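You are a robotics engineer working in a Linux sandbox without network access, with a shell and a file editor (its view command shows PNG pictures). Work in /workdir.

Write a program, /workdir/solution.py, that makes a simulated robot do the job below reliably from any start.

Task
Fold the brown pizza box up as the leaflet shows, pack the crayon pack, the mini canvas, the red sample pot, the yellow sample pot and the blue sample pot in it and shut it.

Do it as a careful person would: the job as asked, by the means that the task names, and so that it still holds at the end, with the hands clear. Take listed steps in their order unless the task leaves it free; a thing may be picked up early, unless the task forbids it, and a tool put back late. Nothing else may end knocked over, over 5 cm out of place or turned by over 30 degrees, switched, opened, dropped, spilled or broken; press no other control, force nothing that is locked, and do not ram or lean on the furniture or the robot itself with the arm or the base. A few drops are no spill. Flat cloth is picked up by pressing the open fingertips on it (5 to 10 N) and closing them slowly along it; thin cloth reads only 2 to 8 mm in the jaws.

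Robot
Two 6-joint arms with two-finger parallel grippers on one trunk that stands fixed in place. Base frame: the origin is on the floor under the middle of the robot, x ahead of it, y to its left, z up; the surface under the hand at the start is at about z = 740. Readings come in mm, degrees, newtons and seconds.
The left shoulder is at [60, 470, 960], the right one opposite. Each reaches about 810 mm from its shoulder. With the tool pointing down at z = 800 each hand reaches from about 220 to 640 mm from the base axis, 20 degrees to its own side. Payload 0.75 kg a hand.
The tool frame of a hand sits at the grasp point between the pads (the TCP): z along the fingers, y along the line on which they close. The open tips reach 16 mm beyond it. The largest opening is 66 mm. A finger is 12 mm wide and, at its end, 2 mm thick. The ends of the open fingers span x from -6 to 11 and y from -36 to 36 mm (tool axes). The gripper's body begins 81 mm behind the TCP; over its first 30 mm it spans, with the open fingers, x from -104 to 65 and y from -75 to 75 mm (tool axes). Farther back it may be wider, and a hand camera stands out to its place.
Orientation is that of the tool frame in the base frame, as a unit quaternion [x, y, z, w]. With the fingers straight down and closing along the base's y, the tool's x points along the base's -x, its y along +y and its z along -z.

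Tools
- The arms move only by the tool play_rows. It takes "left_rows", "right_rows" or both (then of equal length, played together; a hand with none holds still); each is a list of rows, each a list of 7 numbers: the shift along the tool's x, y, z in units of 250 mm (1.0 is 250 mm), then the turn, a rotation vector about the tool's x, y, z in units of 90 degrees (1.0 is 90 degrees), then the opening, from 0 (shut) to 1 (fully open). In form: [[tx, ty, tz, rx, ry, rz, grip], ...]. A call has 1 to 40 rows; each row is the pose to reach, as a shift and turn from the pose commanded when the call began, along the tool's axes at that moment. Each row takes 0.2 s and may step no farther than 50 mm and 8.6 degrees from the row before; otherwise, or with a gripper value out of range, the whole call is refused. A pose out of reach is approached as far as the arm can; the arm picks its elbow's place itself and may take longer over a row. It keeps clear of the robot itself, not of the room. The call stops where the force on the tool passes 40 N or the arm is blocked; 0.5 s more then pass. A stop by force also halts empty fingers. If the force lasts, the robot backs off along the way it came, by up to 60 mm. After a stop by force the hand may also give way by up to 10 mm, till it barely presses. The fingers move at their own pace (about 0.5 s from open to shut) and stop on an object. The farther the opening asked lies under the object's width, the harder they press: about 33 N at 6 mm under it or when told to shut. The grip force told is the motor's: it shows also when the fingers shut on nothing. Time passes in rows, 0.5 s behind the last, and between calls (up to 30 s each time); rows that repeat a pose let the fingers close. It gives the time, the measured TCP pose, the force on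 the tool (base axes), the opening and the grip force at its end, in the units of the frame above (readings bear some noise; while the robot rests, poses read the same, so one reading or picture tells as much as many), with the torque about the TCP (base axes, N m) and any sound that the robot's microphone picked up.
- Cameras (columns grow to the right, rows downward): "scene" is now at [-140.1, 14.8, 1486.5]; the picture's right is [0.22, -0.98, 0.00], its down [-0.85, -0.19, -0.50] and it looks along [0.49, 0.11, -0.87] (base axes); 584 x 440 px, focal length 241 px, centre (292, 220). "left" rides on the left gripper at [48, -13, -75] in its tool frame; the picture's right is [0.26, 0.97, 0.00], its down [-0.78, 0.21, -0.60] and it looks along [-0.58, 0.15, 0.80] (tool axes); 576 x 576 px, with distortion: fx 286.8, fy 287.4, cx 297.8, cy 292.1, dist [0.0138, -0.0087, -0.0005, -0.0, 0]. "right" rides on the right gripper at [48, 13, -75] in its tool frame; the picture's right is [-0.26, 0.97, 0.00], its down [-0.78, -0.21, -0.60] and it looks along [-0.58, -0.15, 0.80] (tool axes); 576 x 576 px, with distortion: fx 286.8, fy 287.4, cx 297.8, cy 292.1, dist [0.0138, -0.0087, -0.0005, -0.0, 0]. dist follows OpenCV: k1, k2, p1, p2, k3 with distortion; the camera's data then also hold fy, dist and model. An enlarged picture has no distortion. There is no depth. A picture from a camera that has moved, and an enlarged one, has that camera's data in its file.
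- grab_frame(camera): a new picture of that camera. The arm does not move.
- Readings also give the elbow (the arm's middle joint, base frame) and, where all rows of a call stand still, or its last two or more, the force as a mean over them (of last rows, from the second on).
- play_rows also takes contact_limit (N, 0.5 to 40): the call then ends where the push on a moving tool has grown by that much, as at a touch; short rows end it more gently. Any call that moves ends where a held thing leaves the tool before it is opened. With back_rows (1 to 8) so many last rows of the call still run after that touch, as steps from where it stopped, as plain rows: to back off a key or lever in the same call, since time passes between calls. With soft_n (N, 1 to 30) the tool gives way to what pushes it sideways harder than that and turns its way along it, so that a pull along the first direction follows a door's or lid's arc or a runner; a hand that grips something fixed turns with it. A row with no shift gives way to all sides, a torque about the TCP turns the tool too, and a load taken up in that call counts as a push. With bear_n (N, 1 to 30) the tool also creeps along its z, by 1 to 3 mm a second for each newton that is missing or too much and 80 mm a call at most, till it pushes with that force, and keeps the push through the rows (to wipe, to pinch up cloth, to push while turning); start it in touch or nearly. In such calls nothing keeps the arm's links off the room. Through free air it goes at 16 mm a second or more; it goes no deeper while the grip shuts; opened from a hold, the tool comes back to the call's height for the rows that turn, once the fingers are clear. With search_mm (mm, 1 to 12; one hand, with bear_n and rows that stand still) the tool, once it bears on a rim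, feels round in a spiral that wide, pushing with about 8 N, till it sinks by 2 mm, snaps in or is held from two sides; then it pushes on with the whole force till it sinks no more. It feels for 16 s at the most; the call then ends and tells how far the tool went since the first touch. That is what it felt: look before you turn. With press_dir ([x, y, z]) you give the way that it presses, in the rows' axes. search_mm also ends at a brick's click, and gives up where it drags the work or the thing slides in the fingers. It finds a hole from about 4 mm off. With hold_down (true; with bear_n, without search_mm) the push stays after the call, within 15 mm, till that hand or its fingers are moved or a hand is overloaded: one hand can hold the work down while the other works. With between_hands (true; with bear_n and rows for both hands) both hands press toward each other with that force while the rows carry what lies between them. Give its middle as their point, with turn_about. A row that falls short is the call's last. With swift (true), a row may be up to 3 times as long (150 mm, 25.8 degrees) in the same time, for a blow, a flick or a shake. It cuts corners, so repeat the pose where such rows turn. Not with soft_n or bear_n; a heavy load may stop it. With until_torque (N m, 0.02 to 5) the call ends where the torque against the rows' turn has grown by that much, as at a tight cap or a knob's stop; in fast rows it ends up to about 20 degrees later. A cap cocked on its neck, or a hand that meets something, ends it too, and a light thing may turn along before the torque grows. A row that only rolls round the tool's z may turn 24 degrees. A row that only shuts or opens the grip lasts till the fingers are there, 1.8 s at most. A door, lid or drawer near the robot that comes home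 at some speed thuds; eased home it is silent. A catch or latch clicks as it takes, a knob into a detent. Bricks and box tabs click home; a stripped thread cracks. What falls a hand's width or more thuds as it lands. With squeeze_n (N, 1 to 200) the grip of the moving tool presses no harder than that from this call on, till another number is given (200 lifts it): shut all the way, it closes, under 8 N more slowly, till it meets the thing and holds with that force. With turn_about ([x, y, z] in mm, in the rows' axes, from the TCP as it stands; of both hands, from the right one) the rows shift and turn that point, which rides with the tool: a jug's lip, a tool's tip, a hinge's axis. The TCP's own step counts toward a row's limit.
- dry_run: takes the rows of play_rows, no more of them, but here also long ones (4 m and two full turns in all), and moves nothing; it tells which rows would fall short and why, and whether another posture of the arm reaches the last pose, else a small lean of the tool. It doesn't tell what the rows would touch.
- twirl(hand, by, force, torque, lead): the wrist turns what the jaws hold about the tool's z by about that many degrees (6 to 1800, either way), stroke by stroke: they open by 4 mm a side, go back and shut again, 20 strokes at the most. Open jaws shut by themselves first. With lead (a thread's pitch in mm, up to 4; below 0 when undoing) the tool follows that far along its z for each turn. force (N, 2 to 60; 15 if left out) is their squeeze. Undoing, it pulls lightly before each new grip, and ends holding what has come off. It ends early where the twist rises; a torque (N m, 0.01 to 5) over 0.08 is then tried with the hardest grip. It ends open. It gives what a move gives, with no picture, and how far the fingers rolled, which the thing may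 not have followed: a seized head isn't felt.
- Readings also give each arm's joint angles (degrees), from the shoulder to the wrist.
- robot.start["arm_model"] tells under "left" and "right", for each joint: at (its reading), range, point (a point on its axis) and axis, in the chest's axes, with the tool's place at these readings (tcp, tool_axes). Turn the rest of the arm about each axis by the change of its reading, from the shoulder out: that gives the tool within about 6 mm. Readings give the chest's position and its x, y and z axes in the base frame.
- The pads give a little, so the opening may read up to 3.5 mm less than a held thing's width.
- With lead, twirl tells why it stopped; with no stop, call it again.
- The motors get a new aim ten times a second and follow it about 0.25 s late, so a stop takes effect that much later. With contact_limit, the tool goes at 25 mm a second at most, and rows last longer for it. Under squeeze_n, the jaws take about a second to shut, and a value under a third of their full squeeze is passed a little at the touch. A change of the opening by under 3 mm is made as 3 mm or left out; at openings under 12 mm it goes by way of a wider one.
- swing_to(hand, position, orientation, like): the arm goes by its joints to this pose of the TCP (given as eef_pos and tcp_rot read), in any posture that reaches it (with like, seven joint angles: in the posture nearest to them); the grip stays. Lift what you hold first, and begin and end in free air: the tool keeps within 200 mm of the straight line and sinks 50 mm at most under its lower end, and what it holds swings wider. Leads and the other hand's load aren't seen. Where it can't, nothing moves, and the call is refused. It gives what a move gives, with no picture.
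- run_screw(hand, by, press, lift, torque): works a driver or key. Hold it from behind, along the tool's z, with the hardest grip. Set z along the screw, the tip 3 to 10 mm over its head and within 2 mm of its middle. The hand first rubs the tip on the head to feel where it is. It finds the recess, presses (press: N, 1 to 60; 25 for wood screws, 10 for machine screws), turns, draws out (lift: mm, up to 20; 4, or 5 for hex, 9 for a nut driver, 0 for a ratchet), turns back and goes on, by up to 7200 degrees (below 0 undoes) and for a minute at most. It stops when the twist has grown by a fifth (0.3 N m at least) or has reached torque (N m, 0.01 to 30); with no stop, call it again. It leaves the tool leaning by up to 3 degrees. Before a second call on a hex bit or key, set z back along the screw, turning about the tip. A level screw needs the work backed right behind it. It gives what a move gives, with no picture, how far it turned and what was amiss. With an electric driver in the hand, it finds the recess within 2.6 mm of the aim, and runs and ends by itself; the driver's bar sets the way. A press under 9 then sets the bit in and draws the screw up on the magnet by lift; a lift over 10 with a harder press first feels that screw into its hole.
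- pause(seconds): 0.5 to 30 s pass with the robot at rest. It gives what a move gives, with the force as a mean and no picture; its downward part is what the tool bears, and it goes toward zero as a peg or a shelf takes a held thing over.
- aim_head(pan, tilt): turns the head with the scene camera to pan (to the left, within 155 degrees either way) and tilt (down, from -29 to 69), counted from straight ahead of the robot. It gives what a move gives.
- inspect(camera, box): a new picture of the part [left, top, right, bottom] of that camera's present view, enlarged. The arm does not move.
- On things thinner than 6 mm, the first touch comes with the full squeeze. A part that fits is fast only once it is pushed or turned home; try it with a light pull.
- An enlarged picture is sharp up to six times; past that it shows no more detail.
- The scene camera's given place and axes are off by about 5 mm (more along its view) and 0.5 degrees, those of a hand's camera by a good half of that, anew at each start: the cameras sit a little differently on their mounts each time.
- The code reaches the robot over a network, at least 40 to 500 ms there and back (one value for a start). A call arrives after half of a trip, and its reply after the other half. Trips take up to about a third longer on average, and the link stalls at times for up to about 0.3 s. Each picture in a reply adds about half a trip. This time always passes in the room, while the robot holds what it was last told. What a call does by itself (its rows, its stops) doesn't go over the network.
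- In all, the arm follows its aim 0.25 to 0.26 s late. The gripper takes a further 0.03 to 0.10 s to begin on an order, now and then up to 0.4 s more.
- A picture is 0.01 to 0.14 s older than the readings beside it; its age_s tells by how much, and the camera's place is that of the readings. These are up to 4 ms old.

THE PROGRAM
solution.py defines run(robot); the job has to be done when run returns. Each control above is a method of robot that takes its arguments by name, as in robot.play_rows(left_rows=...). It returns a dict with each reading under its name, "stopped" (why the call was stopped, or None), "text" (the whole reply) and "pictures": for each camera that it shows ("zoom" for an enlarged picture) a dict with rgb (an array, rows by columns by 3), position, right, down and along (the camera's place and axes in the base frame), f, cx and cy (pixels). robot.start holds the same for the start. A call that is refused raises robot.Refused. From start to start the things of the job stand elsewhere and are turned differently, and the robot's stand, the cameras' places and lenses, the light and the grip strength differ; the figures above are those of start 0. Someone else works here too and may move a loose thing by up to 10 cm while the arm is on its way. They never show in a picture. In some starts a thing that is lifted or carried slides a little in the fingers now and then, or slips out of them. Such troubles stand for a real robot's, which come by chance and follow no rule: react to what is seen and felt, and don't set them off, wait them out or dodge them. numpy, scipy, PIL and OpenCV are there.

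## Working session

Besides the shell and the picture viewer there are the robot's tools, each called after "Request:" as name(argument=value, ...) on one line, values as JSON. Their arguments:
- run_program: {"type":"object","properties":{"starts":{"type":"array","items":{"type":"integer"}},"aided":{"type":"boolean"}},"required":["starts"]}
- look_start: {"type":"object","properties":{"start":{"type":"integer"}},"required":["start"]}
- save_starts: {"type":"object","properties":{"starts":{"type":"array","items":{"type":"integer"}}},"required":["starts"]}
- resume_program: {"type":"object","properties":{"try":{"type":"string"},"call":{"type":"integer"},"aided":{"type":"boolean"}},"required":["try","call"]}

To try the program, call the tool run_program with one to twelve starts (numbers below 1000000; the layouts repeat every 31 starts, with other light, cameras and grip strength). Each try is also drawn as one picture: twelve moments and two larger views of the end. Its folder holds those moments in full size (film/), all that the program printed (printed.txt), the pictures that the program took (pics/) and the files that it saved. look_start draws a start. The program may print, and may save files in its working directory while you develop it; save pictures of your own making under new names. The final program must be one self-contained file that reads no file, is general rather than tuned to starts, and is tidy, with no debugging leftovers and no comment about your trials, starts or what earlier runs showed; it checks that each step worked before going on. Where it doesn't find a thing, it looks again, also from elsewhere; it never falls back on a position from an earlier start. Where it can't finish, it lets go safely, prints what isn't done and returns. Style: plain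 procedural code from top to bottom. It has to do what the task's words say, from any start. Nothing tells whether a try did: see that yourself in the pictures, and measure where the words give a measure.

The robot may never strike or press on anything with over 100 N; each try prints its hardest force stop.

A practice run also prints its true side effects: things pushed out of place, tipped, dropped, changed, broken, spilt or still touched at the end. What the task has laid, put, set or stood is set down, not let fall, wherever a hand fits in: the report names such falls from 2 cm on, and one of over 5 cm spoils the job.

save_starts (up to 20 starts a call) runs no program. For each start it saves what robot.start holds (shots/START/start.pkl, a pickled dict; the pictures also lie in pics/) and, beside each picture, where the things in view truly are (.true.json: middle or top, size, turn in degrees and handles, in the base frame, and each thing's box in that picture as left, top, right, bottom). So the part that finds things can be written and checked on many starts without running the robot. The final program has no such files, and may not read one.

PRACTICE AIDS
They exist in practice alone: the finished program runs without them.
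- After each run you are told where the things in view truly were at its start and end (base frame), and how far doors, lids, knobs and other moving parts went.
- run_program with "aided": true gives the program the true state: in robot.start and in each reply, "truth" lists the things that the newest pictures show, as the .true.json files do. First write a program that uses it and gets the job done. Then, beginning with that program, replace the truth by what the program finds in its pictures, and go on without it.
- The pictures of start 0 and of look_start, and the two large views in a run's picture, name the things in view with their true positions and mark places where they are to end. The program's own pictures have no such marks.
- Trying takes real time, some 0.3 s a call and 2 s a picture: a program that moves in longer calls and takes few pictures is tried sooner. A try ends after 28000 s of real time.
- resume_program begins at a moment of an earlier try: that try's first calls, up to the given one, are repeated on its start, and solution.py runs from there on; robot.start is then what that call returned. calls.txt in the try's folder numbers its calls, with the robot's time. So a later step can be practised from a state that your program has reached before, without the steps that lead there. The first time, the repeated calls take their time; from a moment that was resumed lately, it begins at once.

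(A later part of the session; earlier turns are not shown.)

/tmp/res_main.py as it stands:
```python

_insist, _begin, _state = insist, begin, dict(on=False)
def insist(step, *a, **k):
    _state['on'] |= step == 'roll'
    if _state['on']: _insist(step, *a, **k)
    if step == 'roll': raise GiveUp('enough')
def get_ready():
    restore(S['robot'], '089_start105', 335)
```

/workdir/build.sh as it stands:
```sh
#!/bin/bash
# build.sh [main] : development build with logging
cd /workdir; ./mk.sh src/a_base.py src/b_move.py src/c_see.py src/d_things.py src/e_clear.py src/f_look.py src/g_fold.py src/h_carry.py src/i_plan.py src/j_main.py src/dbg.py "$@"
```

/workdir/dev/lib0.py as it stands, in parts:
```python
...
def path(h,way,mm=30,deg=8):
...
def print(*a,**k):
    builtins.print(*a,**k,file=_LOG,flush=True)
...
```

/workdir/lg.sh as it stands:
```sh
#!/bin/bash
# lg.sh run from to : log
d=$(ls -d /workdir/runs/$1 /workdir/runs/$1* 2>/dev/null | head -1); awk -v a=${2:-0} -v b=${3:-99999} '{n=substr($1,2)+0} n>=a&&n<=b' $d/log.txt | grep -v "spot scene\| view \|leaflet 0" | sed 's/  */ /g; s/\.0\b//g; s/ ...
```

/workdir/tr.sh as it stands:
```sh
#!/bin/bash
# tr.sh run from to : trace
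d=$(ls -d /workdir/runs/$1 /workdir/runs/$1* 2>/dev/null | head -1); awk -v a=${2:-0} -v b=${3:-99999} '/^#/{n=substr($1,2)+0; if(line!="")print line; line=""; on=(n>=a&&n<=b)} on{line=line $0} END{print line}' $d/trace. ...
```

View /workdir/pics/sheet.png

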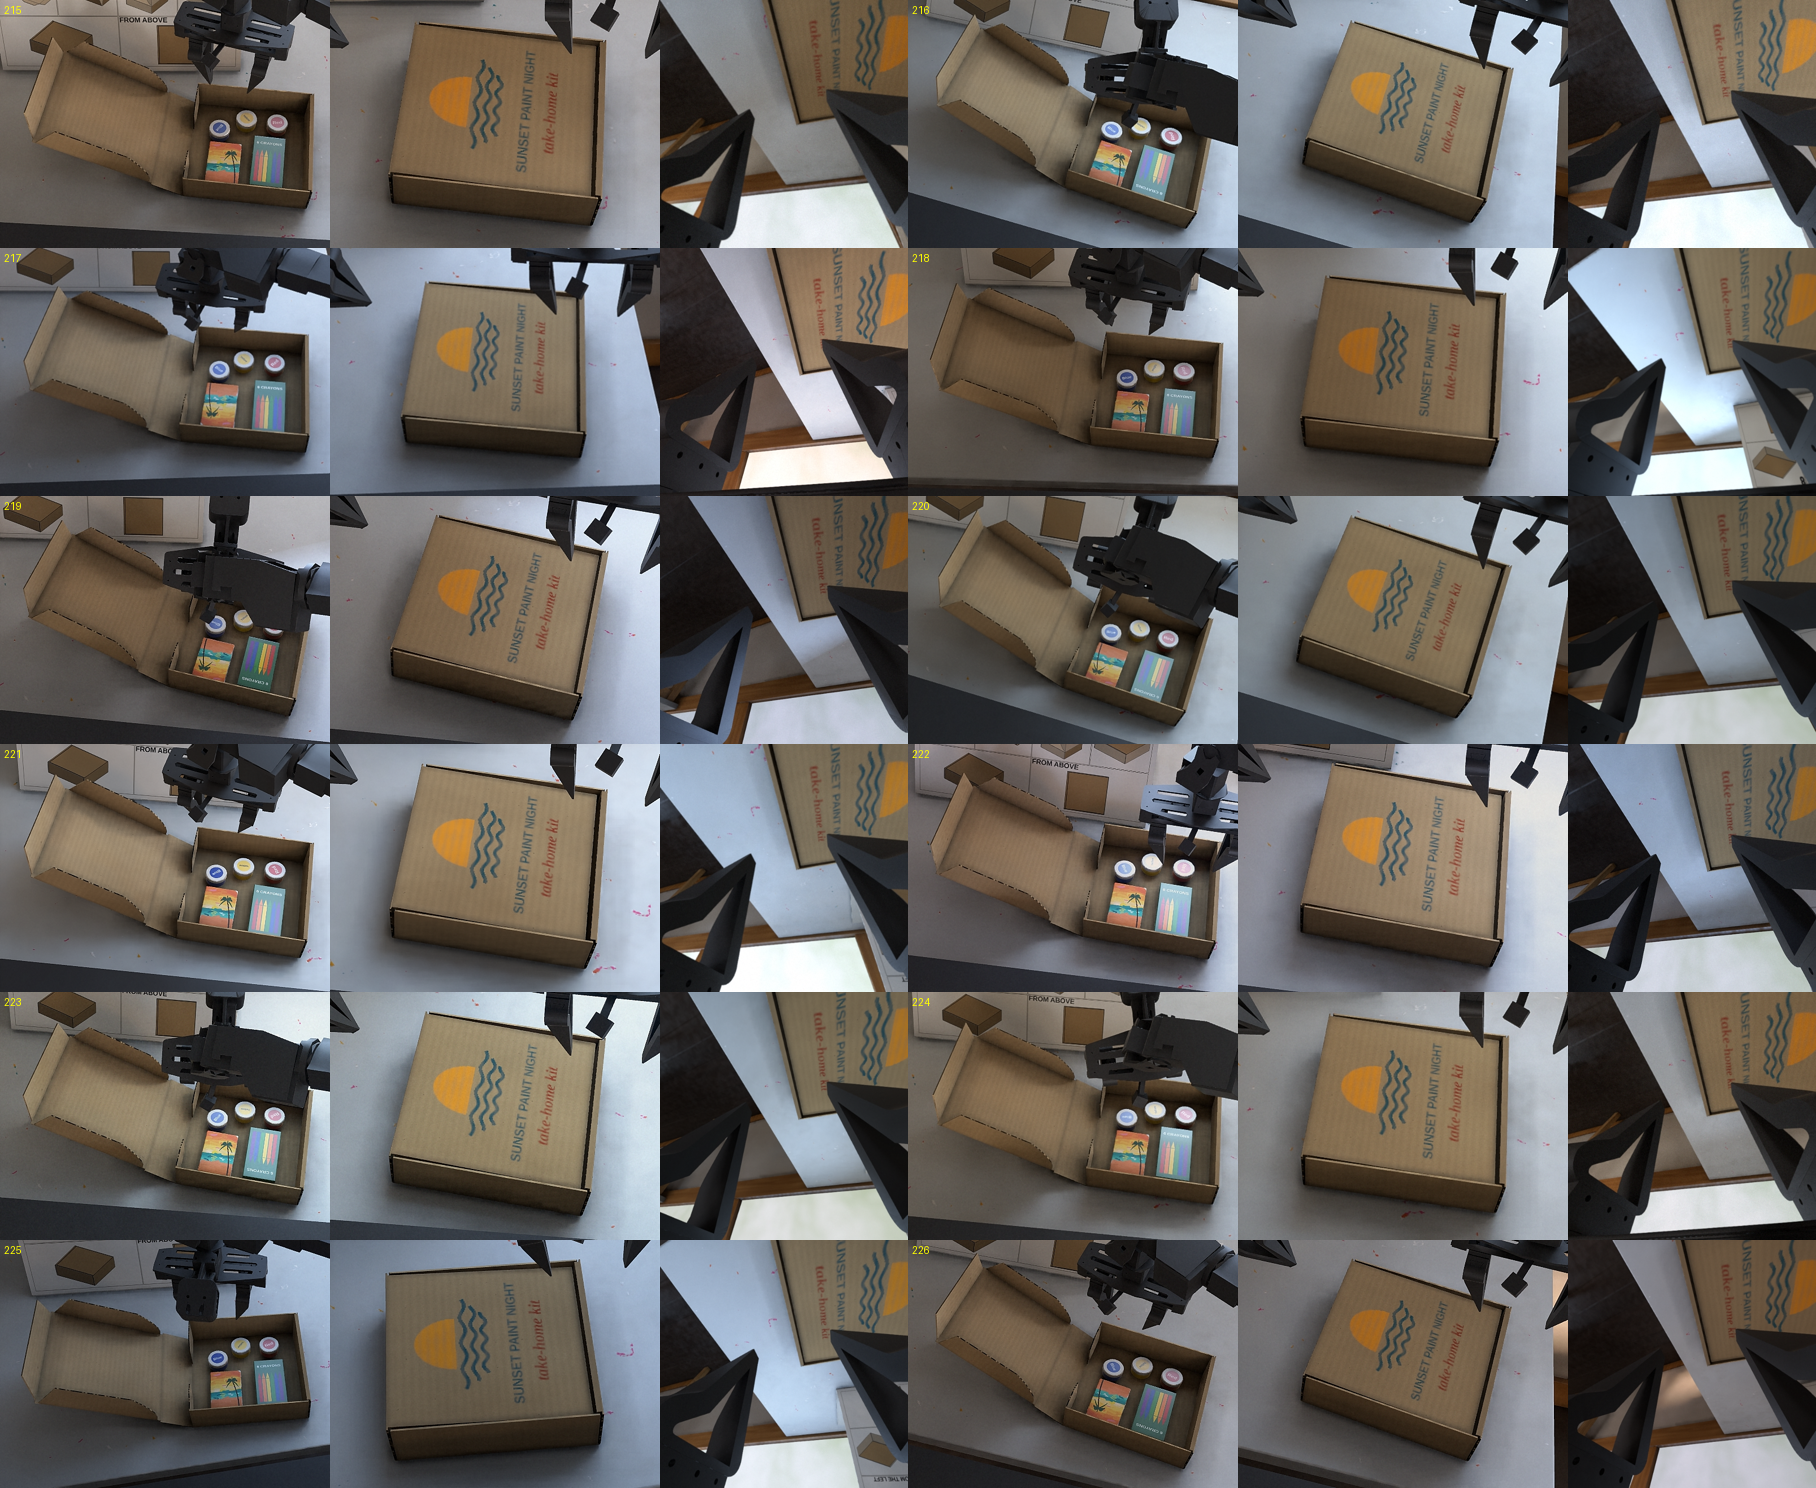

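```bash
cd /workdir; ./build.sh; cp -r src old/src_102
```

```text
(no output)
```

Request:
run_program(starts=[202,217], aided=true)

```text
start 202: the program ran to its end; ended at 1387 s after 625 calls; force stops 4, the hardest at 46 N; side effects: none; picture: runs/102_start202/film.png
truly, at the start (base frame, mm): brown pizza box middle [284.0, 23.0, 741.0], turned -3.0 degrees; crayon pack middle [385.0, -260.0, 748.0], turned 129.0 degrees; brown pizza box inside top [284.0, 24.0, 742.0], turned -3.0 degrees; mini canvas middle [271.0, -312.0, 748.0], turned 114.0 degrees; red sample pot middle [657.0, -239.0, 749.0], turned 88.0 degrees; yellow sample pot middle [476.0, -219.0, 749.0], turned -150.0 degrees; blue sample pot middle [556.0, -282.0, 749.0], turned 95.0 degrees; brown pizza box front wall middle [278.0, -98.0, 741.0], turned to -0.0 degrees (shut 90.0, open 0.0); brown pizza box wall top middle [277.0, -126.0, 741.0], turned to -0.0 degrees (shut 90.0, open 0.0); brown pizza box right side middle [401.0, 17.0, 741.0], turned to 0.0 degrees (shut 90.0, open 0.0); brown pizza box left side middle [167.0, 28.0, 741.0], turned to 0.0 degrees (shut 90.0, open 0.0); brown pizza box right front ear middle [395.0, -104.0, 741.0], turned to -0.0 degrees (shut 90.0, open 0.0); brown pizza box inner wall middle [275.0, -154.0, 741.0], turned to -0.0 degrees (shut 90.0, open 0.0); brown pizza box back wall middle [290.0, 143.0, 741.0], turned to -0.0 degrees (shut 90.0, open 0.0); brown pizza box right back ear middle [406.0, 137.0, 741.0], turned to 0.0 degrees (shut 90.0, open 0.0); brown pizza box left back ear middle [173.0, 148.0, 741.0], turned to 0.0 degrees (shut 90.0, open 0.0)
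truly, at the end (base frame, mm): brown pizza box wall top middle [362.0, -151.0, 793.0], turned to 91.0 degrees (shut 90.0, open 0.0); brown pizza box front wall middle [362.0, -153.0, 767.0], turned to 89.5 degrees (shut 90.0, open 0.0); brown pizza box inner wall middle [363.0, -148.0, 767.0], turned to 88.2 degrees (shut 90.0, open 0.0); brown pizza box lid flap middle [363.0, -145.0, 765.0], turned to 85.7 degrees (shut 90.0, open 0.0)
truly, parts that move: brown pizza box front wall turns from 90 (shut) to 0 (open) degrees: -0 at the start, -0 to 90.5 on the way, 89.5 at the end; brown pizza box wall top turns from 90 (shut) to 0 (open) degrees: -0 at the start, -0 to 102 on the way, 91 at the end; brown pizza box right side turns from 90 (shut) to 0 (open) degrees: 0 at the start, 0 to 148.4 on the way, 89.5 at the end; brown pizza box left side turns from 90 (shut) to 0 (open) degrees: 0 at the start, 0 to 150.3 on the way, 89.6 at the end; brown pizza box right front ear turns from 90 (shut) to 0 (open) degrees: -0 at the start, -24.9 to 154.6 on the way, 89.6 at the end; brown pizza box inner wall turns from 90 (shut) to 0 (open) degrees: -0 at the start, -0 to 107.2 on the way, 88.2 at the end; brown pizza box back wall turns from 90 (shut) to 0 (open) degrees: -0 at the start, -0.2 to 90.5 on the way, 87.8 at the end; brown pizza box right back ear turns from 90 (shut) to 0 (open) degrees: 0 at the start, -24.8 to 155.6 on the way, 89.5 at the end
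The box is folded, packed and shut.

start 217: the program ran to its end; ended at 1446 s after 576 calls; force stops 0; side effects: none; picture: runs/102_start217/film.png
truly, at the start (base frame, mm): brown pizza box middle [403.0, 205.0, 741.0], turned -4.0 degrees; crayon pack middle [420.0, -183.0, 748.0], turned -54.0 degrees; brown pizza box inside top [403.0, 206.0, 742.0], turned -4.0 degrees; mini canvas middle [263.0, -33.0, 748.0], turned -91.0 degrees; red sample pot middle [569.0, -54.0, 749.0], turned 1.0 degrees; yellow sample pot middle [350.0, -59.0, 749.0], turned -64.0 degrees; blue sample pot middle [321.0, -125.0, 749.0], turned -11.0 degrees; brown pizza box left front ear middle [278.0, 92.0, 741.0], turned to -0.0 degrees (shut 90.0, open 0.0); brown pizza box front wall middle [395.0, 85.0, 741.0], turned to -0.0 degrees (shut 90.0, open 0.0); brown pizza box wall top middle [393.0, 56.0, 741.0], turned to -0.0 degrees (shut 90.0, open 0.0); brown pizza box inner wall middle [391.0, 28.0, 741.0], turned to -0.0 degrees (shut 90.0, open 0.0); brown pizza box left side middle [286.0, 213.0, 741.0], turned to 0.0 degrees (shut 90.0, open 0.0); brown pizza box right front ear middle [511.0, 76.0, 741.0], turned to -0.0 degrees (shut 90.0, open 0.0); brown pizza box right side middle [520.0, 197.0, 741.0], turned to 0.0 degrees (shut 90.0, open 0.0); brown pizza box left back ear middle [295.0, 333.0, 741.0], turned to 0.0 degrees (shut 90.0, open 0.0); brown pizza box back wall middle [411.0, 325.0, 741.0], turned to -0.0 degrees (shut 90.0, open 0.0)
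truly, at the end (base frame, mm): brown pizza box wall top middle [381.0, -145.0, 793.0], turned to 89.8 degrees (shut 90.0, open 0.0); brown pizza box front wall middle [381.0, -147.0, 767.0], turned to 89.5 degrees (shut 90.0, open 0.0); brown pizza box inner wall middle [381.0, -142.0, 767.0], turned to 89.4 degrees (shut 90.0, open 0.0); brown pizza box lid flap middle [381.0, -139.0, 765.0], turned to 86.0 degrees (shut 90.0, open 0.0)
truly, parts that move: brown pizza box left front ear turns from 90 (shut) to 0 (open) degrees: -0 at the start, -39.2 to 154.4 on the way, 89.6 at the end; brown pizza box front wall turns from 90 (shut) to 0 (open) degrees: -0 at the start, -0 to 90.8 on the way, 89.5 at the end; brown pizza box wall top turns from 90 (shut) to 0 (open) degrees: -0 at the start, -0.1 to 99.3 on the way, 89.8 at the end; brown pizza box inner wall turns from 90 (shut) to 0 (open) degrees: -0 at the start, -0 to 106.6 on the way, 89.4 at the end; brown pizza box left side turns from 90 (shut) to 0 (open) degrees: 0 at the start, 0 to 152.7 on the way, 89.9 at the end; brown pizza box right front ear turns from 90 (shut) to 0 (open) degrees: -0 at the start, -29.1 to 155.1 on the way, 89.6 at the end; brown pizza box right side turns from 90 (shut) to 0 (open) degrees: 0 at the start, 0 to 150.7 on the way, 89.5 at the end; brown pizza box left back ear turns from 90 (shut) to 0 (open) degrees: 0 at the start, -39.1 to 155.3 on the way, 91.5 at the end
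The box is folded, packed and shut.
```

```bash
cd /workdir; cp old/final_100.py solution.py; python3 sum.py 102; grep -n "pin \|HITCH\|STOP\|calibrated" runs/102_start202/log.txt | cut -c1-220; grep -n "pin \|calibrated" runs/102_start217/log.txt | cut -c1-320
```

```text
202 ['1387s', 'DONE'] lid 91.8/94.1 takes 7 drags 4 {'far side': 3, 'far back ear': 3, 'front': 2, 'pack': 6}
     odd {'right lid wing': 94.9}
     #97 STOP stopped in row 17 (right hand): the force on the tool passed its limit at 45 N (the readings ar
     #99 HITCH far side stopped in row 17 (right hand): the force on the tool passed its limit at 45 N (the r
     #106 STOP stopped in row 17 (right hand): the force on the tool passed its limit at 46 N (the readings ar
     #108 HITCH far side stopped in row 17 (right hand): the force on the tool passed its limit at 46 N (the r
     #199 STOP stopped in row 17 (right hand): the force on the tool passed its limit at 42 N (the readings ar
     #201 HITCH far back ear stopped in row 17 (right hand): the force on the tool passed its limit at 42 N (t
     #208 STOP stopped in row 17 (right hand): the force on the tool passed its limit at 46 N (the readings ar
     #210 HITCH far back ear stopped in row 17 (right hand): the force on the tool passed its limit at 46 N (t
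217 ['1445s', 'DONE'] lid 95.8/93.9 takes 9 drags 3 {'pack': 6}
     odd {'right lid wing': 97.3}
     #308 STOP stopped in row 3 (right hand): the held thing left the tool; the commanded pose is now the meas
far side 12.0: 23 16; far wing 11.5: 26 27; flap 11.5: 12 28; front 11.0: 1 13; front 13.0: 18; near side 12.5: 34 14; near wing 11.5: 25 25
21:#45 109s calibrated 0.29 0.98 {x=284.6 y=22.3 yaw=-3.1} {left=[0.5 0.1 -0.2 -0.4 -0.2 -1.6] right=[-0.7 -0.4 -0.1 1.7 1.1 -0.5]} {scene=[-0.4 0.2 0.6 -0.5 0.9 -2.3] left=[0.0 -0.0 0.0 4.9 -0.5 -5.3] right=[-0.2 0.2 0.
60:#97 216s   STOP stopped in row 17 (right hand): the force on the tool passed its limit at 45 N (the readings are from after th
61:#99 218s HITCH far side stopped in row 17 (right hand): the force on the tool passed its limit at 45 N (the readings are from after the stop); the commanded pose is now the measured one
74:#106 233s   STOP stopped in row 17 (right hand): the force on the tool passed its limit at 46 N (the readings are from after th
75:#108 234s HITCH far side stopped in row 17 (right hand): the force on the tool passed its limit at 46 N (the readings are from after the stop); the commanded pose is now the measured one
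88:#115 250s   pin r err [3.2 0.3 3.4] tipz 2.5 F [0.1 -6.5 28.4] g 0.0
116:#158 351s   pin r err [2.1 0.7 4.4] tipz 3.5 F [0.9 -3.8 33.4] g 0.0
144:#199 446s   STOP stopped in row 17 (right hand): the force on the tool passed its limit at 42 N (the readings are from after th
145:#201 448s HITCH far back ear stopped in row 17 (right hand): the force on the tool passed its limit at 42 N (the readings are from after the stop); the commanded pose is now the measured one
158:#208 463s   STOP stopped in row 17 (right hand): the force on the tool passed its limit at 46 N (the readings are from after th
159:#210 465s HITCH far back ear stopped in row 17 (right hand): the force on the tool passed its limit at 46 N (the readings are from after the stop); the commanded pose is now the measured one
172:#217 481s   pin r err [2.3 1.9 4.5] tipz 3.6 F [-1.8 -3.2 27.3] g 0.0
198:#261 586s   pin l err [0.8 -0.7 2.1] tipz 1.14 F [1.1 0.0 16.9] g 0.0
223:#305 690s   pin l err [1.0 -1.0 1.6] tipz 0.64 F [3.8 -5.6 22.3] g 0.0
238:#334 754s   pin l err [-0.8 -0.8 1.7] tipz 0.69 F [-1.5 -0.4 22.9] g 0.0
263:#385 858s   pin r err [-1.0 1.4 3.1] tipz 2.2 F [1.0 3.5 28.1] g 0.0
295:#429 960s   pin r err [1.3 1.0 3.5] tipz 2.5 F [1.6 3.3 23.5] g 0.0
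20:#43 116s calibrated 0.3 0.98 {x=407.0 y=202.2 yaw=-4.4} {left=[1.7 0.5 -0.8 -3.5 -0.9 -0.9] right=[0.1 0.0 0.5 -1.7 -0.8 5.4]} {scene=[0.2 0.5 0.0 -8.0 -0.5 1.8] left=[-0.1 0.1 0.1 8.0 -2.8 -7.0] right=[-0.2 -0.2 -0.1 3.1 2.8 -4.6]}
68:#124 306s   pin r err [-0.5 1.9 3.1] tipz 2.1 F [3.1 4.6 29.8] g 0.0
83:#150 373s   pin r err [-0.1 1.0 2.4] tipz 1.46 F [-0.3 0.0 29.4] g 0.0
100:#176 442s   pin r err [0.5 0.7 2.5] tipz 1.56 F [-0.3 -1.6 32.7] g 0.0
124:#220 565s   pin l err [0.3 -1.2 4.8] tipz 3.8 F [0.4 0.2 22.8] g 0.0
149:#264 681s   pin l err [0.7 -1.7 5.2] tipz 4.3 F [0.8 0.7 28.3] g 0.0
154:#282 723s   pin l err [-0.1 -0.2 4.8] tipz 3.8 F [-2.9 2.6 25.6] g 0.0
209:#361 914s   pin r err [-0.2 1.4 3.1] tipz 2.1 F [-1.6 -0.5 27.4] g 0.0
224:#385 975s   pin r err [0.0 0.6 2.8] tipz 1.91 F [2.4 3.3 26.1] g 0.0
```

```bash
cd /workdir; cat > strip.py <<'EOF'
import sys, glob, os
from PIL import Image, ImageDraw
f = glob.glob('runs/' + sys.argv[1] + '*')[0]; lo, hi = int(sys.argv[2]), int(sys.argv[3]); kind = sys.argv[4] if len(sys.argv) > 4 else 'zoom'; every = int(sys.argv[5]) if len(sys.argv) > 5 else 1
num = lambda p: int(os.path.basename(p).split('_')[0])
z = [p for p in sorted(glob.glob(f + f'/pics/*_{kind}.png'), key=num) if lo <= num(p) <= hi][::every]
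W, H, C = 292, 220, 6
sheet = Image.new('RGB', (C * W, (len(z) + C - 1) // C * H))
for k, p in enumerate(z):
    sheet.paste(Image.open(p).convert('RGB').resize((W, H)), (k % C * W, k // C * H))
    ImageDraw.Draw(sheet).text((k % C * W + 4, k // C * H + 4), str(num(p)), fill='yellow')
sheet.save('pics/a.png'); print(len(z))
EOF
ls runs/101_start217/pics/*zoom.png | wc -l; python3 strip.py 101_start217 180 640 zoom 3
```

```text
132
23
```

View /workdir/pics/a.png

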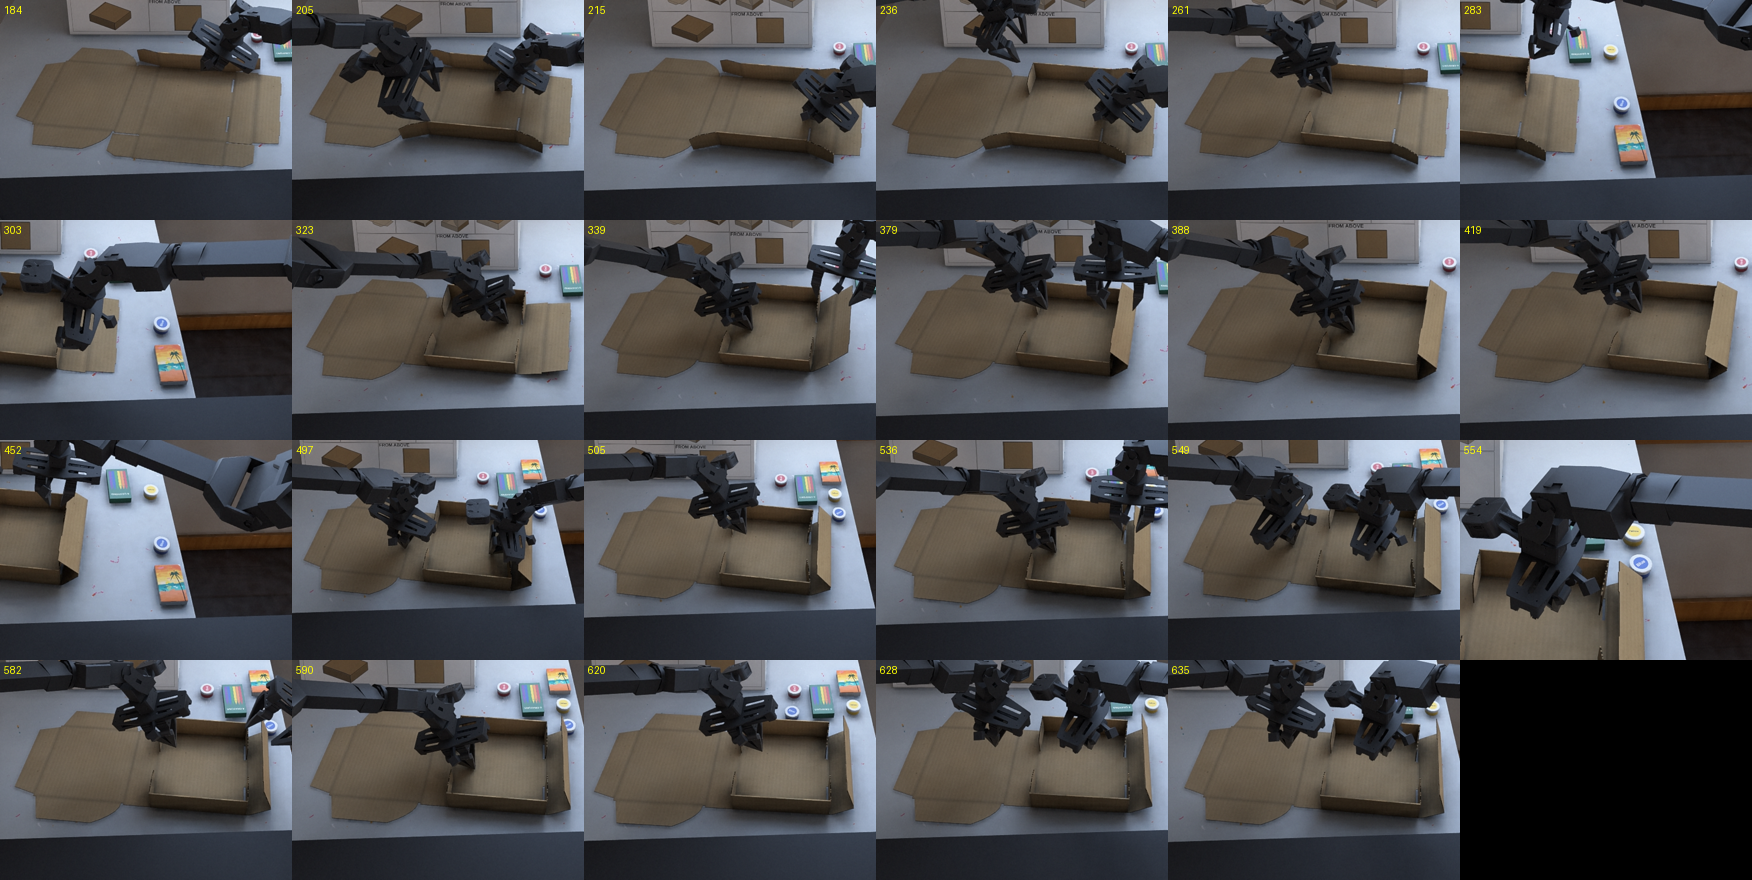

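```bash
cd /workdir; cat res.sh; awk '$1>=300 && $1<=640' runs/101_start217/calls.txt | awk '{printf "%s:%s(%d) ", $1, substr($4,1,4), $2} END {print ""}' | fold -w 220; ls runs/101_start217/pics | grep png | awk -F_ '$1>=320 && $1<=680' | tr '\n' ' ' | sed 's/.png//g'; cat runs/101_start217/pics/339_zoom.json | head -c 600
```

```text
#!/bin/bash
# res.sh folder number step [last step] : build a program that goes on with the job from a step
cd /workdir; cat > /tmp/res_main.py <<EOT

_insist, _begin, _state = insist, begin, dict(on=False)
def insist(step, *a, **k):
    _state['on'] |= step == '$3'
    if _state['on']: _insist(step, *a, **k)
    if step == '$4': raise GiveUp('enough')
def get_ready():
    restore(S['robot'], '$1', $2)
EOT
./build.sh /tmp/res_main.py; echo "resume $1 call $(($2-1))"
300:play(741) 301:play(743) 302:play(745) 303:play(746) 304:play(748) 305:play(750) 306:play(752) 307:play(754) 308:swin(755) 309:swin(756) 310:play(758) 311:play(759) 312:play(761) 313:play(763) 314:play(766) 315:play(7
68) 316:play(770) 317:play(772) 318:play(773) 319:play(775) 320:play(776) 321:play(778) 322:play(780) 323:swin(781) 324:swin(782) 325:play(784) 326:swin(785) 327:swin(786) 328:play(788) 329:play(792) 330:insp(792) 331:in
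sp(795) 332:play(800) 333:play(804) 334:play(807) 335:play(809) 336:insp(809) 337:play(814) 338:insp(814) 339:play(818) 340:play(821) 341:play(824) 342:play(826) 343:play(829) 344:play(830) 345:play(832) 346:play(834) 34
7:play(836) 348:play(838) 349:play(839) 350:play(841) 351:play(842) 352:play(844) 353:play(846) 354:play(848) 355:play(850) 356:play(853) 357:play(854) 358:play(856) 359:swin(857) 360:swin(858) 361:play(861) 362:play(864
) 363:insp(865) 364:insp(869) 365:play(877) 366:play(879) 367:play(882) 368:insp(882) 369:play(886) 370:insp(887) 371:play(890) 372:play(894) 373:play(896) 374:play(899) 375:play(902) 376:play(903) 377:play(905) 378:play
(907) 379:play(909) 380:play(910) 381:play(912) 382:play(914) 383:play(915) 384:play(917) 385:play(918) 386:play(921) 387:play(923) 388:play(925) 389:play(927) 390:play(929) 391:play(930) 392:play(932) 393:play(934) 394:
swin(935) 395:swin(936) 396:play(940) 397:play(943) 398:insp(943) 399:insp(948) 400:play(953) 401:play(956) 402:play(959) 403:grab(960) 404:play(962) 405:play(965) 406:play(966) 407:play(968) 408:play(970) 409:play(976) 
410:play(977) 411:play(980) 412:play(981) 413:play(983) 414:play(984) 415:grab(984) 416:play(989) 417:play(993) 418:grab(993) 419:play(996) 420:grab(997) 421:play(999) 422:play(1002) 423:play(1003) 424:play(1006) 425:pla
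y(1008) 426:play(1010) 427:play(1011) 428:play(1014) 429:play(1015) 430:play(1017) 431:play(1018) 432:grab(1018) 433:play(1022) 434:play(1025) 435:play(1030) 436:play(1034) 437:insp(1034) 438:play(1038) 439:play(1041) 44
0:insp(1041) 441:play(1045) 442:insp(1046) 443:play(1049) 444:insp(1050) 445:insp(1051) 446:play(1057) 447:play(1062) 448:play(1064) 449:play(1067) 450:insp(1067) 451:play(1072) 452:insp(1072) 453:play(1076) 454:play(108
0) 455:play(1082) 456:play(1085) 457:play(1087) 458:play(1089) 459:play(1090) 460:play(1092) 461:play(1094) 462:play(1095) 463:play(1097) 464:play(1098) 465:play(1100) 466:play(1102) 467:play(1103) 468:play(1106) 469:pla
y(1108) 470:play(1111) 471:play(1113) 472:play(1115) 473:play(1116) 474:play(1118) 475:play(1120) 476:play(1122) 477:play(1124) 478:insp(1124) 479:grab(1125) 480:insp(1127) 481:grab(1127) 482:insp(1133) 483:play(1141) 48
4:play(1146) 485:play(1148) 486:play(1151) 487:play(1156) 488:play(1160) 489:insp(1160) 490:play(1164) 491:play(1167) 492:insp(1167) 493:play(1171) 494:insp(1171) 495:play(1175) 496:insp(1175) 497:insp(1176) 498:play(118
3) 499:play(1187) 500:play(1190) 501:play(1194) 502:insp(1194) 503:play(1199) 504:insp(1199) 505:play(1205) 506:play(1209) 507:play(1212) 508:play(1213) 509:play(1215) 510:play(1216) 511:play(1219) 512:play(1222) 513:pla
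y(1224) 514:play(1227) 515:play(1229) 516:play(1233) 517:play(1237) 518:play(1239) 519:play(1241) 520:swin(1242) 521:swin(1243) 522:play(1246) 523:play(1250) 524:insp(1250) 525:insp(1256) 526:play(1261) 527:play(1265) 52
8:play(1267) 529:play(1269) 530:insp(1270) 531:play(1274) 532:insp(1274) 533:play(1280) 534:play(1284) 535:play(1287) 536:swin(1288) 537:swin(1289) 538:play(1292) 539:play(1295) 540:insp(1295) 541:insp(1300) 542:play(130
6) 543:play(1308) 544:play(1314) 545:play(1319) 546:grab(1319) 547:play(1322) 548:play(1324) 549:play(1326) 550:play(1328) 551:play(1331) 552:play(1333) 553:play(1335) 554:play(1336) 555:play(1338) 556:play(1340) 557:gra
b(1340) 558:play(1343) 559:play(1347) 560:play(1352) 561:insp(1352) 562:play(1355) 563:insp(1356) 564:insp(1360) 565:play(1366) 566:play(1370) 567:play(1374) 568:insp(1374) 569:play(1378) 570:play(1381) 571:insp(1382) 57
2:play(1385) 573:insp(1386) 574:play(1389) 575:insp(1389) 576:insp(1390) 577:play(1397) 578:play(1401) 579:play(1403) 580:play(1406) 581:insp(1406) 582:play(1411) 583:insp(1411) 584:play(1417) 585:play(1421) 586:play(142
4) 587:play(1425) 588:play(1427) 589:play(1429) 590:play(1431) 591:play(1434) 592:play(1437) 593:play(1439) 594:play(1441) 595:play(1446) 596:play(1449) 597:play(1452) 598:play(1454) 599:play(1458) 600:play(1462) 601:pla
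y(1463) 602:play(1465) 603:play(1467) 604:play(1468) 605:play(1470) 606:play(1472) 607:play(1474) 608:play(1476) 609:insp(1477) 610:grab(1477) 611:play(1483) 612:play(1486) 613:play(1489) 614:insp(1489) 615:play(1497) 61
6:play(1502) 617:play(1504) 618:play(1509) 619:insp(1509) 620:play(1514) 621:insp(1514) 622:play(1519) 623:play(1522) 624:play(1524) 625:play(1525) 626:play(1529) 627:play(1532) 628:insp(1532) 629:grab(1533) 630:play(153
6) 631:play(1538) 632:play(1543) 633:play(1544) 634:play(1546) 635:play(1547) 636:paus(1550) 637:play(1555) 638:insp(1555) 639:grab(1555) 640:insp(1557) 
323_zoom 324_right 327_zoom 329_zoom 339_zoom 340_right 342_zoom 343_zoom 379_zoom 380_zoom 386_zoom 388_zoom 414_zoom 415_zoom 419_zoom 421_zoom 451_zoom 452_zoom 456_right 468_right 472_right 474_right 486_right 491_zoom 494_zoom 497_zoom 499_zoom 500_zoom 505_zoom 507_zoom 534_zoom 535_right 536_zoom 537_right 538_zoom 546_zoom 549_zoom 551_zoom 553_zoom 554_zoom 559_zoom 561_zoom 582_zoom 583_zoom 588_zoom 590_zoom 599_zoom 600_zoom 605_right 616_right 620_zoom 623_zoom 624_zoom 628_zoom 631_zoom 633_zoom 635_zoom 636_zoom 641_zoom 643_zoom 670_zoom 671_right 675_zoom {"position": [-122.4, -3.1, 1508.9], "right": [-0.0355, -0.9994, -0.0001], "down": [-0.6855, 0.0244, -0.7276], "along": [0.7272, -0.0257, -0.686], "f": 799.7, "cx": 493.9, "cy": 39.8, "age_s": 0.046}
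```

```bash
cd /workdir; ./lg.sh 102_start217 270 345 | cut -c1-220; ./tr.sh 102_start217 285 335 | cut -c1-200
```

```text
#272 696s feel 11 9 [-5.8 1.2] [-5 1] [-4.6 0.9] [-3.9 1.4] [-1.2 1.2] [-0.8 1.2]
#278 710s see [400.4 82.7 -3.5] 0.89 [3.4 -2.3 -0.5] {front=(11.8 12.7)}
#281 718s see [400.2 83.1 -3.5] 0.96 [3.2 -2.9 -0.5]
#282 723s pin l err [-0.1 -0.2 4.8] tipz 3.8 F [-2.9 2.6 25.6] g 0
#283 723s see [402.7 80.9 -3.4] 0.92 [2.7 -3.1 -0.4]
#294 746s see [402.8 80.8 -3.5] 0.98 [2.8 -3.2 -0.5] {front=(46.4 45.3)}
#295 746s plan roll [402.8 80.8 -3.5] (far wing [390 -50 -4] 11) least 10
#295 746s STEP roll
#296 746s see [402.8 80.8 -3.5] 0.98 [2.8 -3.2 -0.5]
#308 781s STOP stopped in row 3 (right hand): the held thing left the tool; the commanded pose is now the measured one
#325 810s see [403.5 80.6 -3.3] 0.97 [3.5 -3.4 -0.3] {front=(89.7 89.5)}
#327 820s >> heard: click, click
#329 823s plan far wing [403.5 80.6 -3.3] (far wing [390 -50 -4] 11) least 11
#335 845s see [403.2 80.9 -3.4] 0.99 [3.2 -3.1 -0.4]
#338 852s see [398.4 14.4 -3.1] 0.95 [2.4 -2.6 -0.1]
#340 856s see [398.3 14.3 -3.1] 0.97 [2.3 -2.7 -0.1]
#340 856s dragged {left=(0 170)} [403.2 80.9 -3.4] [390 -50 -4] [398.3 14.3 -3.1]
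#341 856s plan far wing [398.3 14.3 -3.1] (far wing [390 -50 -4] 11) least 11
#344 870s astray right [1.4 1.7 8.9]
#285 raise_front r tip [0.8 -184.6 27.7] err [-2.2 -1.3 0.5] F [-2.6 -1.8 0.2] g 66 pin 23
#286 raise_front r tip [2.1 -168.1 36.4] err [-0.9 -1.7 1.2] F [-0.7 -1.4 0.2] g 66 pin 23
#287 raise_front {front=24.4 top=2.4 inner=2.1} r tip [2 -155.4 57.9] err [-1 -1.1 -1.3] F [0.3 -1.4 -1.1] g 66 pin 23
#288 raise_front {front=37.4 top=5.1 inner=4.4} r tip [1.7 -133.6 74.2] err [-1.3 -2.3 -2] F [-0.2 -1.5 -0.6] g 66 pin 22
#289 raise_front {front=54.2} r tip [2.1 -103.8 68.6] err [-0.9 -2.8 0.1] F [-0.3 -0.8 -1.7] g 66 pin 23
#290 raise_front {front=85.7 top=0.9 inner=0.9} r tip [3.7 -67 49.8] err [0.7 -2.3 1.3] F [0.6 -2.8 -0.6] g 66 pin 23
#292 raise_front {front=45.3} r tip [3.5 -135.3 128] err [0.5 -2.6 -0.6] F [0.2 -0.3 -1.3] g 66 pin 23
#297 travel r tip [3.5 -205.3 112.5] err [0.5 -0.4 0.4] F [2.3 2 -1.2] g 40.1 pin 22
#298 roll_front r tip [2.8 -200.6 48.4] err [-0.2 -0.6 1.3] F [-0.9 -0.7 0.3] g 40.1 pin 22
#299 roll_front {front=52.6} r tip [1.2 -173.2 63.3] err [-1.8 -3.3 -1.8] F [-0.1 -1.5 -0.7] g 40.1 pin 23
#300 roll_front {front=71.7} r tip [1.9 -141.3 80] err [-1.1 -1.4 -1.2] F [-0.6 -0.1 0.4] g 39.8 pin 22
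#301 roll_front {front=84.5 top=3.4} r tip [2 -118 85.8] err [-1 -3.1 -0.3] F [-1.3 -2.3 -0.2] g 39.8 pin 23
#302 roll_front {front=90.5 top=7.9 inner=7.2} r tip [0.5 -101.4 82.8] err [-2.5 -1.4 -0.4] F [-1.6 -2.4 -0.6] g 39.8 pin 22
#303 roll_front {top=16.8 inner=13.2 near fe=93.6 far fe=93.1} r tip [1 -92.6 74.2] err [-2 -0.6 -0.9] F [-0.4 -2.3 0.3] g 39.8 pin 23
#304 roll_front {top=29.5 near fe=95.9} r tip [1.4 -89.1 65] err [-1.6 -0.2 0.9] F [2.5 -0.3 2.2] g 39.8 pin 22
#305 roll_front {front=85.7 top=64 near fe=90 far fe=90} r tip [1.8 -90.3 49.7] err [-1.2 -2.1 -4] F [2.7 2.6 2.2] g 37.9 pin 23
#306 roll_front {front=82 top=86.9 far side=88.7} r tip [1.4 -90.8 42.2] err [-1.6 -3.1 -3.8] F [-0.2 -1 2.2] g 35.5 pin 24
#307 roll_front {front=79.7 top=90.8} r tip [1.5 -90.8 42.4] err [-1.5 -1.5 -1.6] F [-0.4 1.1 6.1] g 29 pin 22
#308 roll_front {top=74.3 inner=40.4}
#310 swin roll_front {front=81.9 inner=36.7} r tip [2.1 -93.9 44] err [-0.9 -2.9 -1.9] F [0.4 -1.3 4.1] g 22.8 pin 22
#311 roll_front {inner=33.5} r tip [1.9 -92.7 44.9] err [-1.1 -2.9 -1.4] F [-0 -1.3 2] g 22.3 pin 22
#312 roll_front {front=85.7 top=77.9} r tip [1.8 -89 38.6] err [-1.2 -2.7 -3.8] F [-0.1 0.8 -0.5] g 33.6 pin 24
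#313 roll_front {top=70.6} r tip [1.7 -82.7 36.5] err [-1.3 -3.6 -3.1] F [-2.6 -2.8 1.3] g 50.4 pin 22
#314 roll_front {top=80.4 inner=37.2} r tip [1.5 -76.7 25.3] err [-1.5 -1.6 -3.3] F [-1.9 -1.6 0.6] g 53.3 pin 23
#315 roll_front {front=88.1 top=90 inner=44.6} r tip [1.3 -79.9 15.5] err [-1.7 -2.6 -3.4] F [-0.4 -0.4 -1.3] g 47.8 pin 23
#316 roll_front {top=98.6 inner=48.5} r tip [1.4 -81.8 9.1] err [-1.6 -0.8 -3] F [5 7.3 0.5] g 38.9 pin 23
#317 roll_front {inner=58.4 y=83} r tip [0.9 -85 4.6] err [-2.1 -0.9 -2.4] F [-0.7 -1.3 -1.8] g 29.3 pin 23
#318 roll_front {top=91.2 inner=74.7} r tip [-0 -87.1 3.1] err [-3 0.5 -3.9] F [-1.7 -0.6 0.2] g 18.7 pin 22
#319 roll_front {top=76.2 inner=97.5} r tip [0.2 -90.4 3.6] err [-2.8 0.2 -4.4] F [3.1 4.9 0.3] g 11.8 pin 22
#320 roll_front {top=73.7 inner=106.6 y=84} r tip [0.7 -92.7 4.2] err [-2.3 -2.1 -3.8] F [-3.6 -7.8 0.3] g 5.8 pin 27
#321 roll_front {top=85.5 inner=94.9} r tip [0.2 -93.2 1.5] err [-2.8 -1.1 -5.5] F [3.5 6.2 9] g 7.2 pin 21
#322 roll_front r tip [2.3 -93.3 10.5] err [-0.7 -1.2 -3.5] F [2 4.4 -0.9] g 25.2 pin 24
#323 roll_front r tip [3.2 -92.4 98] err [0.2 -0.3 -2] F [4.1 7.5 0.9] g 25.2 pin 23
#326 travel r tip [0.2 -87.8 98.7] err [0.2 0.8 -1.3] F [4.6 8 0.5] g 0 pin 22
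#327 roll_front {top=90.5 inner=88.7} r tip [-0.4 -88.1 53.4] err [-0.4 0.5 -0.1] F [2.9 4 19.3] g 0 pin 21
#328 roll_front {near side=90.2} r tip [0.6 -88.6 119.2] err [0.6 0 -0.8] F [5 7.9 0.5] g 0 pin 22
#330 lift_off l tip [0.3 54.9 85.1] err [-0.2 1.1 1.4] F [-0.4 0.8 -0.6] g 0
#331 travel l tip [-143.6 472.6 234.3] err [-2.7 0.5 0.3] F [-1.4 0 -0.5] g 66
#332 lift_off r tip [-0.1 -89 132.2] err [0 -0.4 -1.8] F [4.3 4.6 0.4] g 0
#333 travel r tip [-83.7 -535.9 234.6] err [-0.9 0.4 0.6] F [0.2 -0.7 -0.7] g 65.8
#334 travel l tip [1.8 169.8 70] err [-0.9 1.2 -0] F [-1.2 0.8 -0.7] g 0
```

```bash
cd /workdir; cat > solution.py <<'EOF'
def run(robot):
    r = robot.start
    print(r['text'][:900])
    t = robot.grab_frame(camera='scene')
    for x in t.get('truth', []):
        if 'now' in x: print(x['name'][16:], x['now'], end='; ')
EOF
```

```text
(no output)
```

Request:
resume_program(try="101_start217", call=322, aided=true)

```text
start 217: the program ran to its end; ended at 781 s after 1 calls; force stops 0; side effects: kit box is still touched; kit box front is still touched; kit box roll is still touched; kit box inner is still touched; picture: runs/103_start217/film.png
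truly, at the start (base frame, mm): brown pizza box middle [403.0, 205.0, 741.0], turned -4.0 degrees; crayon pack middle [420.0, -183.0, 748.0], turned -54.0 degrees; brown pizza box inside top [403.0, 206.0, 742.0], turned -4.0 degrees; mini canvas middle [263.0, -33.0, 748.0], turned -91.0 degrees; red sample pot middle [569.0, -54.0, 749.0], turned 1.0 degrees; yellow sample pot middle [350.0, -59.0, 749.0], turned -64.0 degrees; blue sample pot middle [321.0, -125.0, 749.0], turned -11.0 degrees; brown pizza box left front ear middle [278.0, 92.0, 741.0], turned to -0.0 degrees (shut 90.0, open 0.0); brown pizza box front wall middle [395.0, 85.0, 741.0], turned to -0.0 degrees (shut 90.0, open 0.0); brown pizza box wall top middle [393.0, 56.0, 741.0], turned to -0.0 degrees (shut 90.0, open 0.0); brown pizza box inner wall middle [391.0, 28.0, 741.0], turned to -0.0 degrees (shut 90.0, open 0.0); brown pizza box left side middle [286.0, 213.0, 741.0], turned to 0.0 degrees (shut 90.0, open 0.0); brown pizza box right front ear middle [511.0, 76.0, 741.0], turned to -0.0 degrees (shut 90.0, open 0.0); brown pizza box right side middle [520.0, 197.0, 741.0], turned to 0.0 degrees (shut 90.0, open 0.0); brown pizza box left back ear middle [295.0, 333.0, 741.0], turned to 0.0 degrees (shut 90.0, open 0.0); brown pizza box back wall middle [411.0, 325.0, 741.0], turned to -0.0 degrees (shut 90.0, open 0.0)
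truly, at the end (base frame, mm): brown pizza box middle [391.0, 98.0, 752.0], turned -8.0 degrees; crayon pack middle [537.0, -117.0, 748.0], turned 91.0 degrees; brown pizza box inside top [391.0, 99.0, 753.0], turned -8.0 degrees; mini canvas middle [283.0, -192.0, 748.0], turned -90.0 degrees; yellow sample pot middle [513.0, -189.0, 749.0], turned -94.0 degrees; blue sample pot middle [369.0, -190.0, 749.0], turned -26.0 degrees; brown pizza box front wall middle [375.0, -8.0, 785.0], turned to 55.6 degrees (shut 90.0, open 0.0); brown pizza box inner wall middle [377.0, 5.0, 814.0], turned to 89.9 degrees (shut 90.0, open 0.0); brown pizza box wall top middle [373.0, -20.0, 810.0], turned to 25.7 degrees (shut 90.0, open 0.0); brown pizza box left front ear middle [317.0, 18.0, 787.0], turned to 89.7 degrees (shut 90.0, open 0.0); brown pizza box right front ear middle [439.0, 0.0, 788.0], turned to 88.2 degrees (shut 90.0, open 0.0); brown pizza box back wall middle [408.0, 216.0, 741.0], turned to 6.3 degrees (shut 90.0, open 0.0); brown pizza box right back ear middle [468.0, 182.0, 768.0], turned to 90.0 degrees (shut 90.0, open 0.0); brown pizza box left back ear middle [342.0, 200.0, 767.0], turned to 89.5 degrees (shut 90.0, open 0.0); brown pizza box right side middle [482.0, 87.0, 778.0], turned to 89.0 degrees (shut 90.0, open 0.0); brown pizza box left side middle [301.0, 114.0, 777.0], turned to 90.3 degrees (shut 90.0, open 0.0)
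truly, parts that move: brown pizza box left front ear turns from 90 (shut) to 0 (open) degrees: -0 at the start, -41.5 to 155.2 on the way, 89.7 at the end; brown pizza box front wall turns from 90 (shut) to 0 (open) degrees: -0 at the start, -0.1 to 90.6 on the way, 55.6 at the end; brown pizza box wall top turns from 90 (shut) to 0 (open) degrees: -0 at the start, -0.1 to 90.1 on the way, 25.7 at the end; brown pizza box inner wall turns from 90 (shut) to 0 (open) degrees: -0 at the start, -0 to 90.3 on the way, 89.9 at the end; brown pizza box left side turns from 90 (shut) to 0 (open) degrees: 0 at the start, 0 to 153.2 on the way, 90.3 at the end; brown pizza box right front ear turns from 90 (shut) to 0 (open) degrees: -0 at the start, -30.5 to 155.5 on the way, 88.2 at the end; brown pizza box right side turns from 90 (shut) to 0 (open) degrees: 0 at the start, 0 to 151 on the way, 89 at the end; brown pizza box left back ear turns from 90 (shut) to 0 (open) degrees: 0 at the start, -41.4 to 157.6 on the way, 89.5 at the end
time_s: 780.8
left_eef_pos: [408.6, 159.4, 767.7]
left_tcp_rot: [0.021, 0.971, -0.239, -0.024]
left_ft_force: [-0.9, 0.3, 2.1]
left_moment: [-0.01, -0.01, 0.04]
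left_grip_width: 0.0
left_grasp_force: 20.1
left_joint angles: [31.2, 35.5, 0.0, 103.1, 43.9, 37.9, -5.9]
left_elbow: [251.0, 355.1, 1170.0]
right_eef_pos: [375.4, 1.2, 783.9]
right_tcp_rot: [0.031, 0.999, -0.024, -0.033]
right_ft_force: [3.0, 4.6, 0.5]
right_moment: [-0.03, 0.3, 0.03]
right_grip_width: 41.0
right_grasp_force: 24.5
right_joint angles: [55.6, 60.8, 0.0, 43.0, 1.8, 80.6, 58.7]
right_elbow: [224.0, -230.1, 1053.9]
right joints allow a turn about the tool's z of: [110.0, -230.0]
chest position: [0.1, -0.0, 960.0]
chest axes: [[1.0, 0.0, 0.0], [0.0, 1.0, 0.0], [0.0, 0.0, 1.0]]
head pan, tilt: [-2.0, 43.3]
stops so far: 1
stopped in row 7 (right hand): the arm was blocked; the commanded pose is now the measured one
front wall 55.5; inner wall 89.9; wall top 25.7; left front ear 89.7; right front ear 88.2; back wall 6.3; right back ear 90.0; left back ear 89.5; right side 89.0;
```

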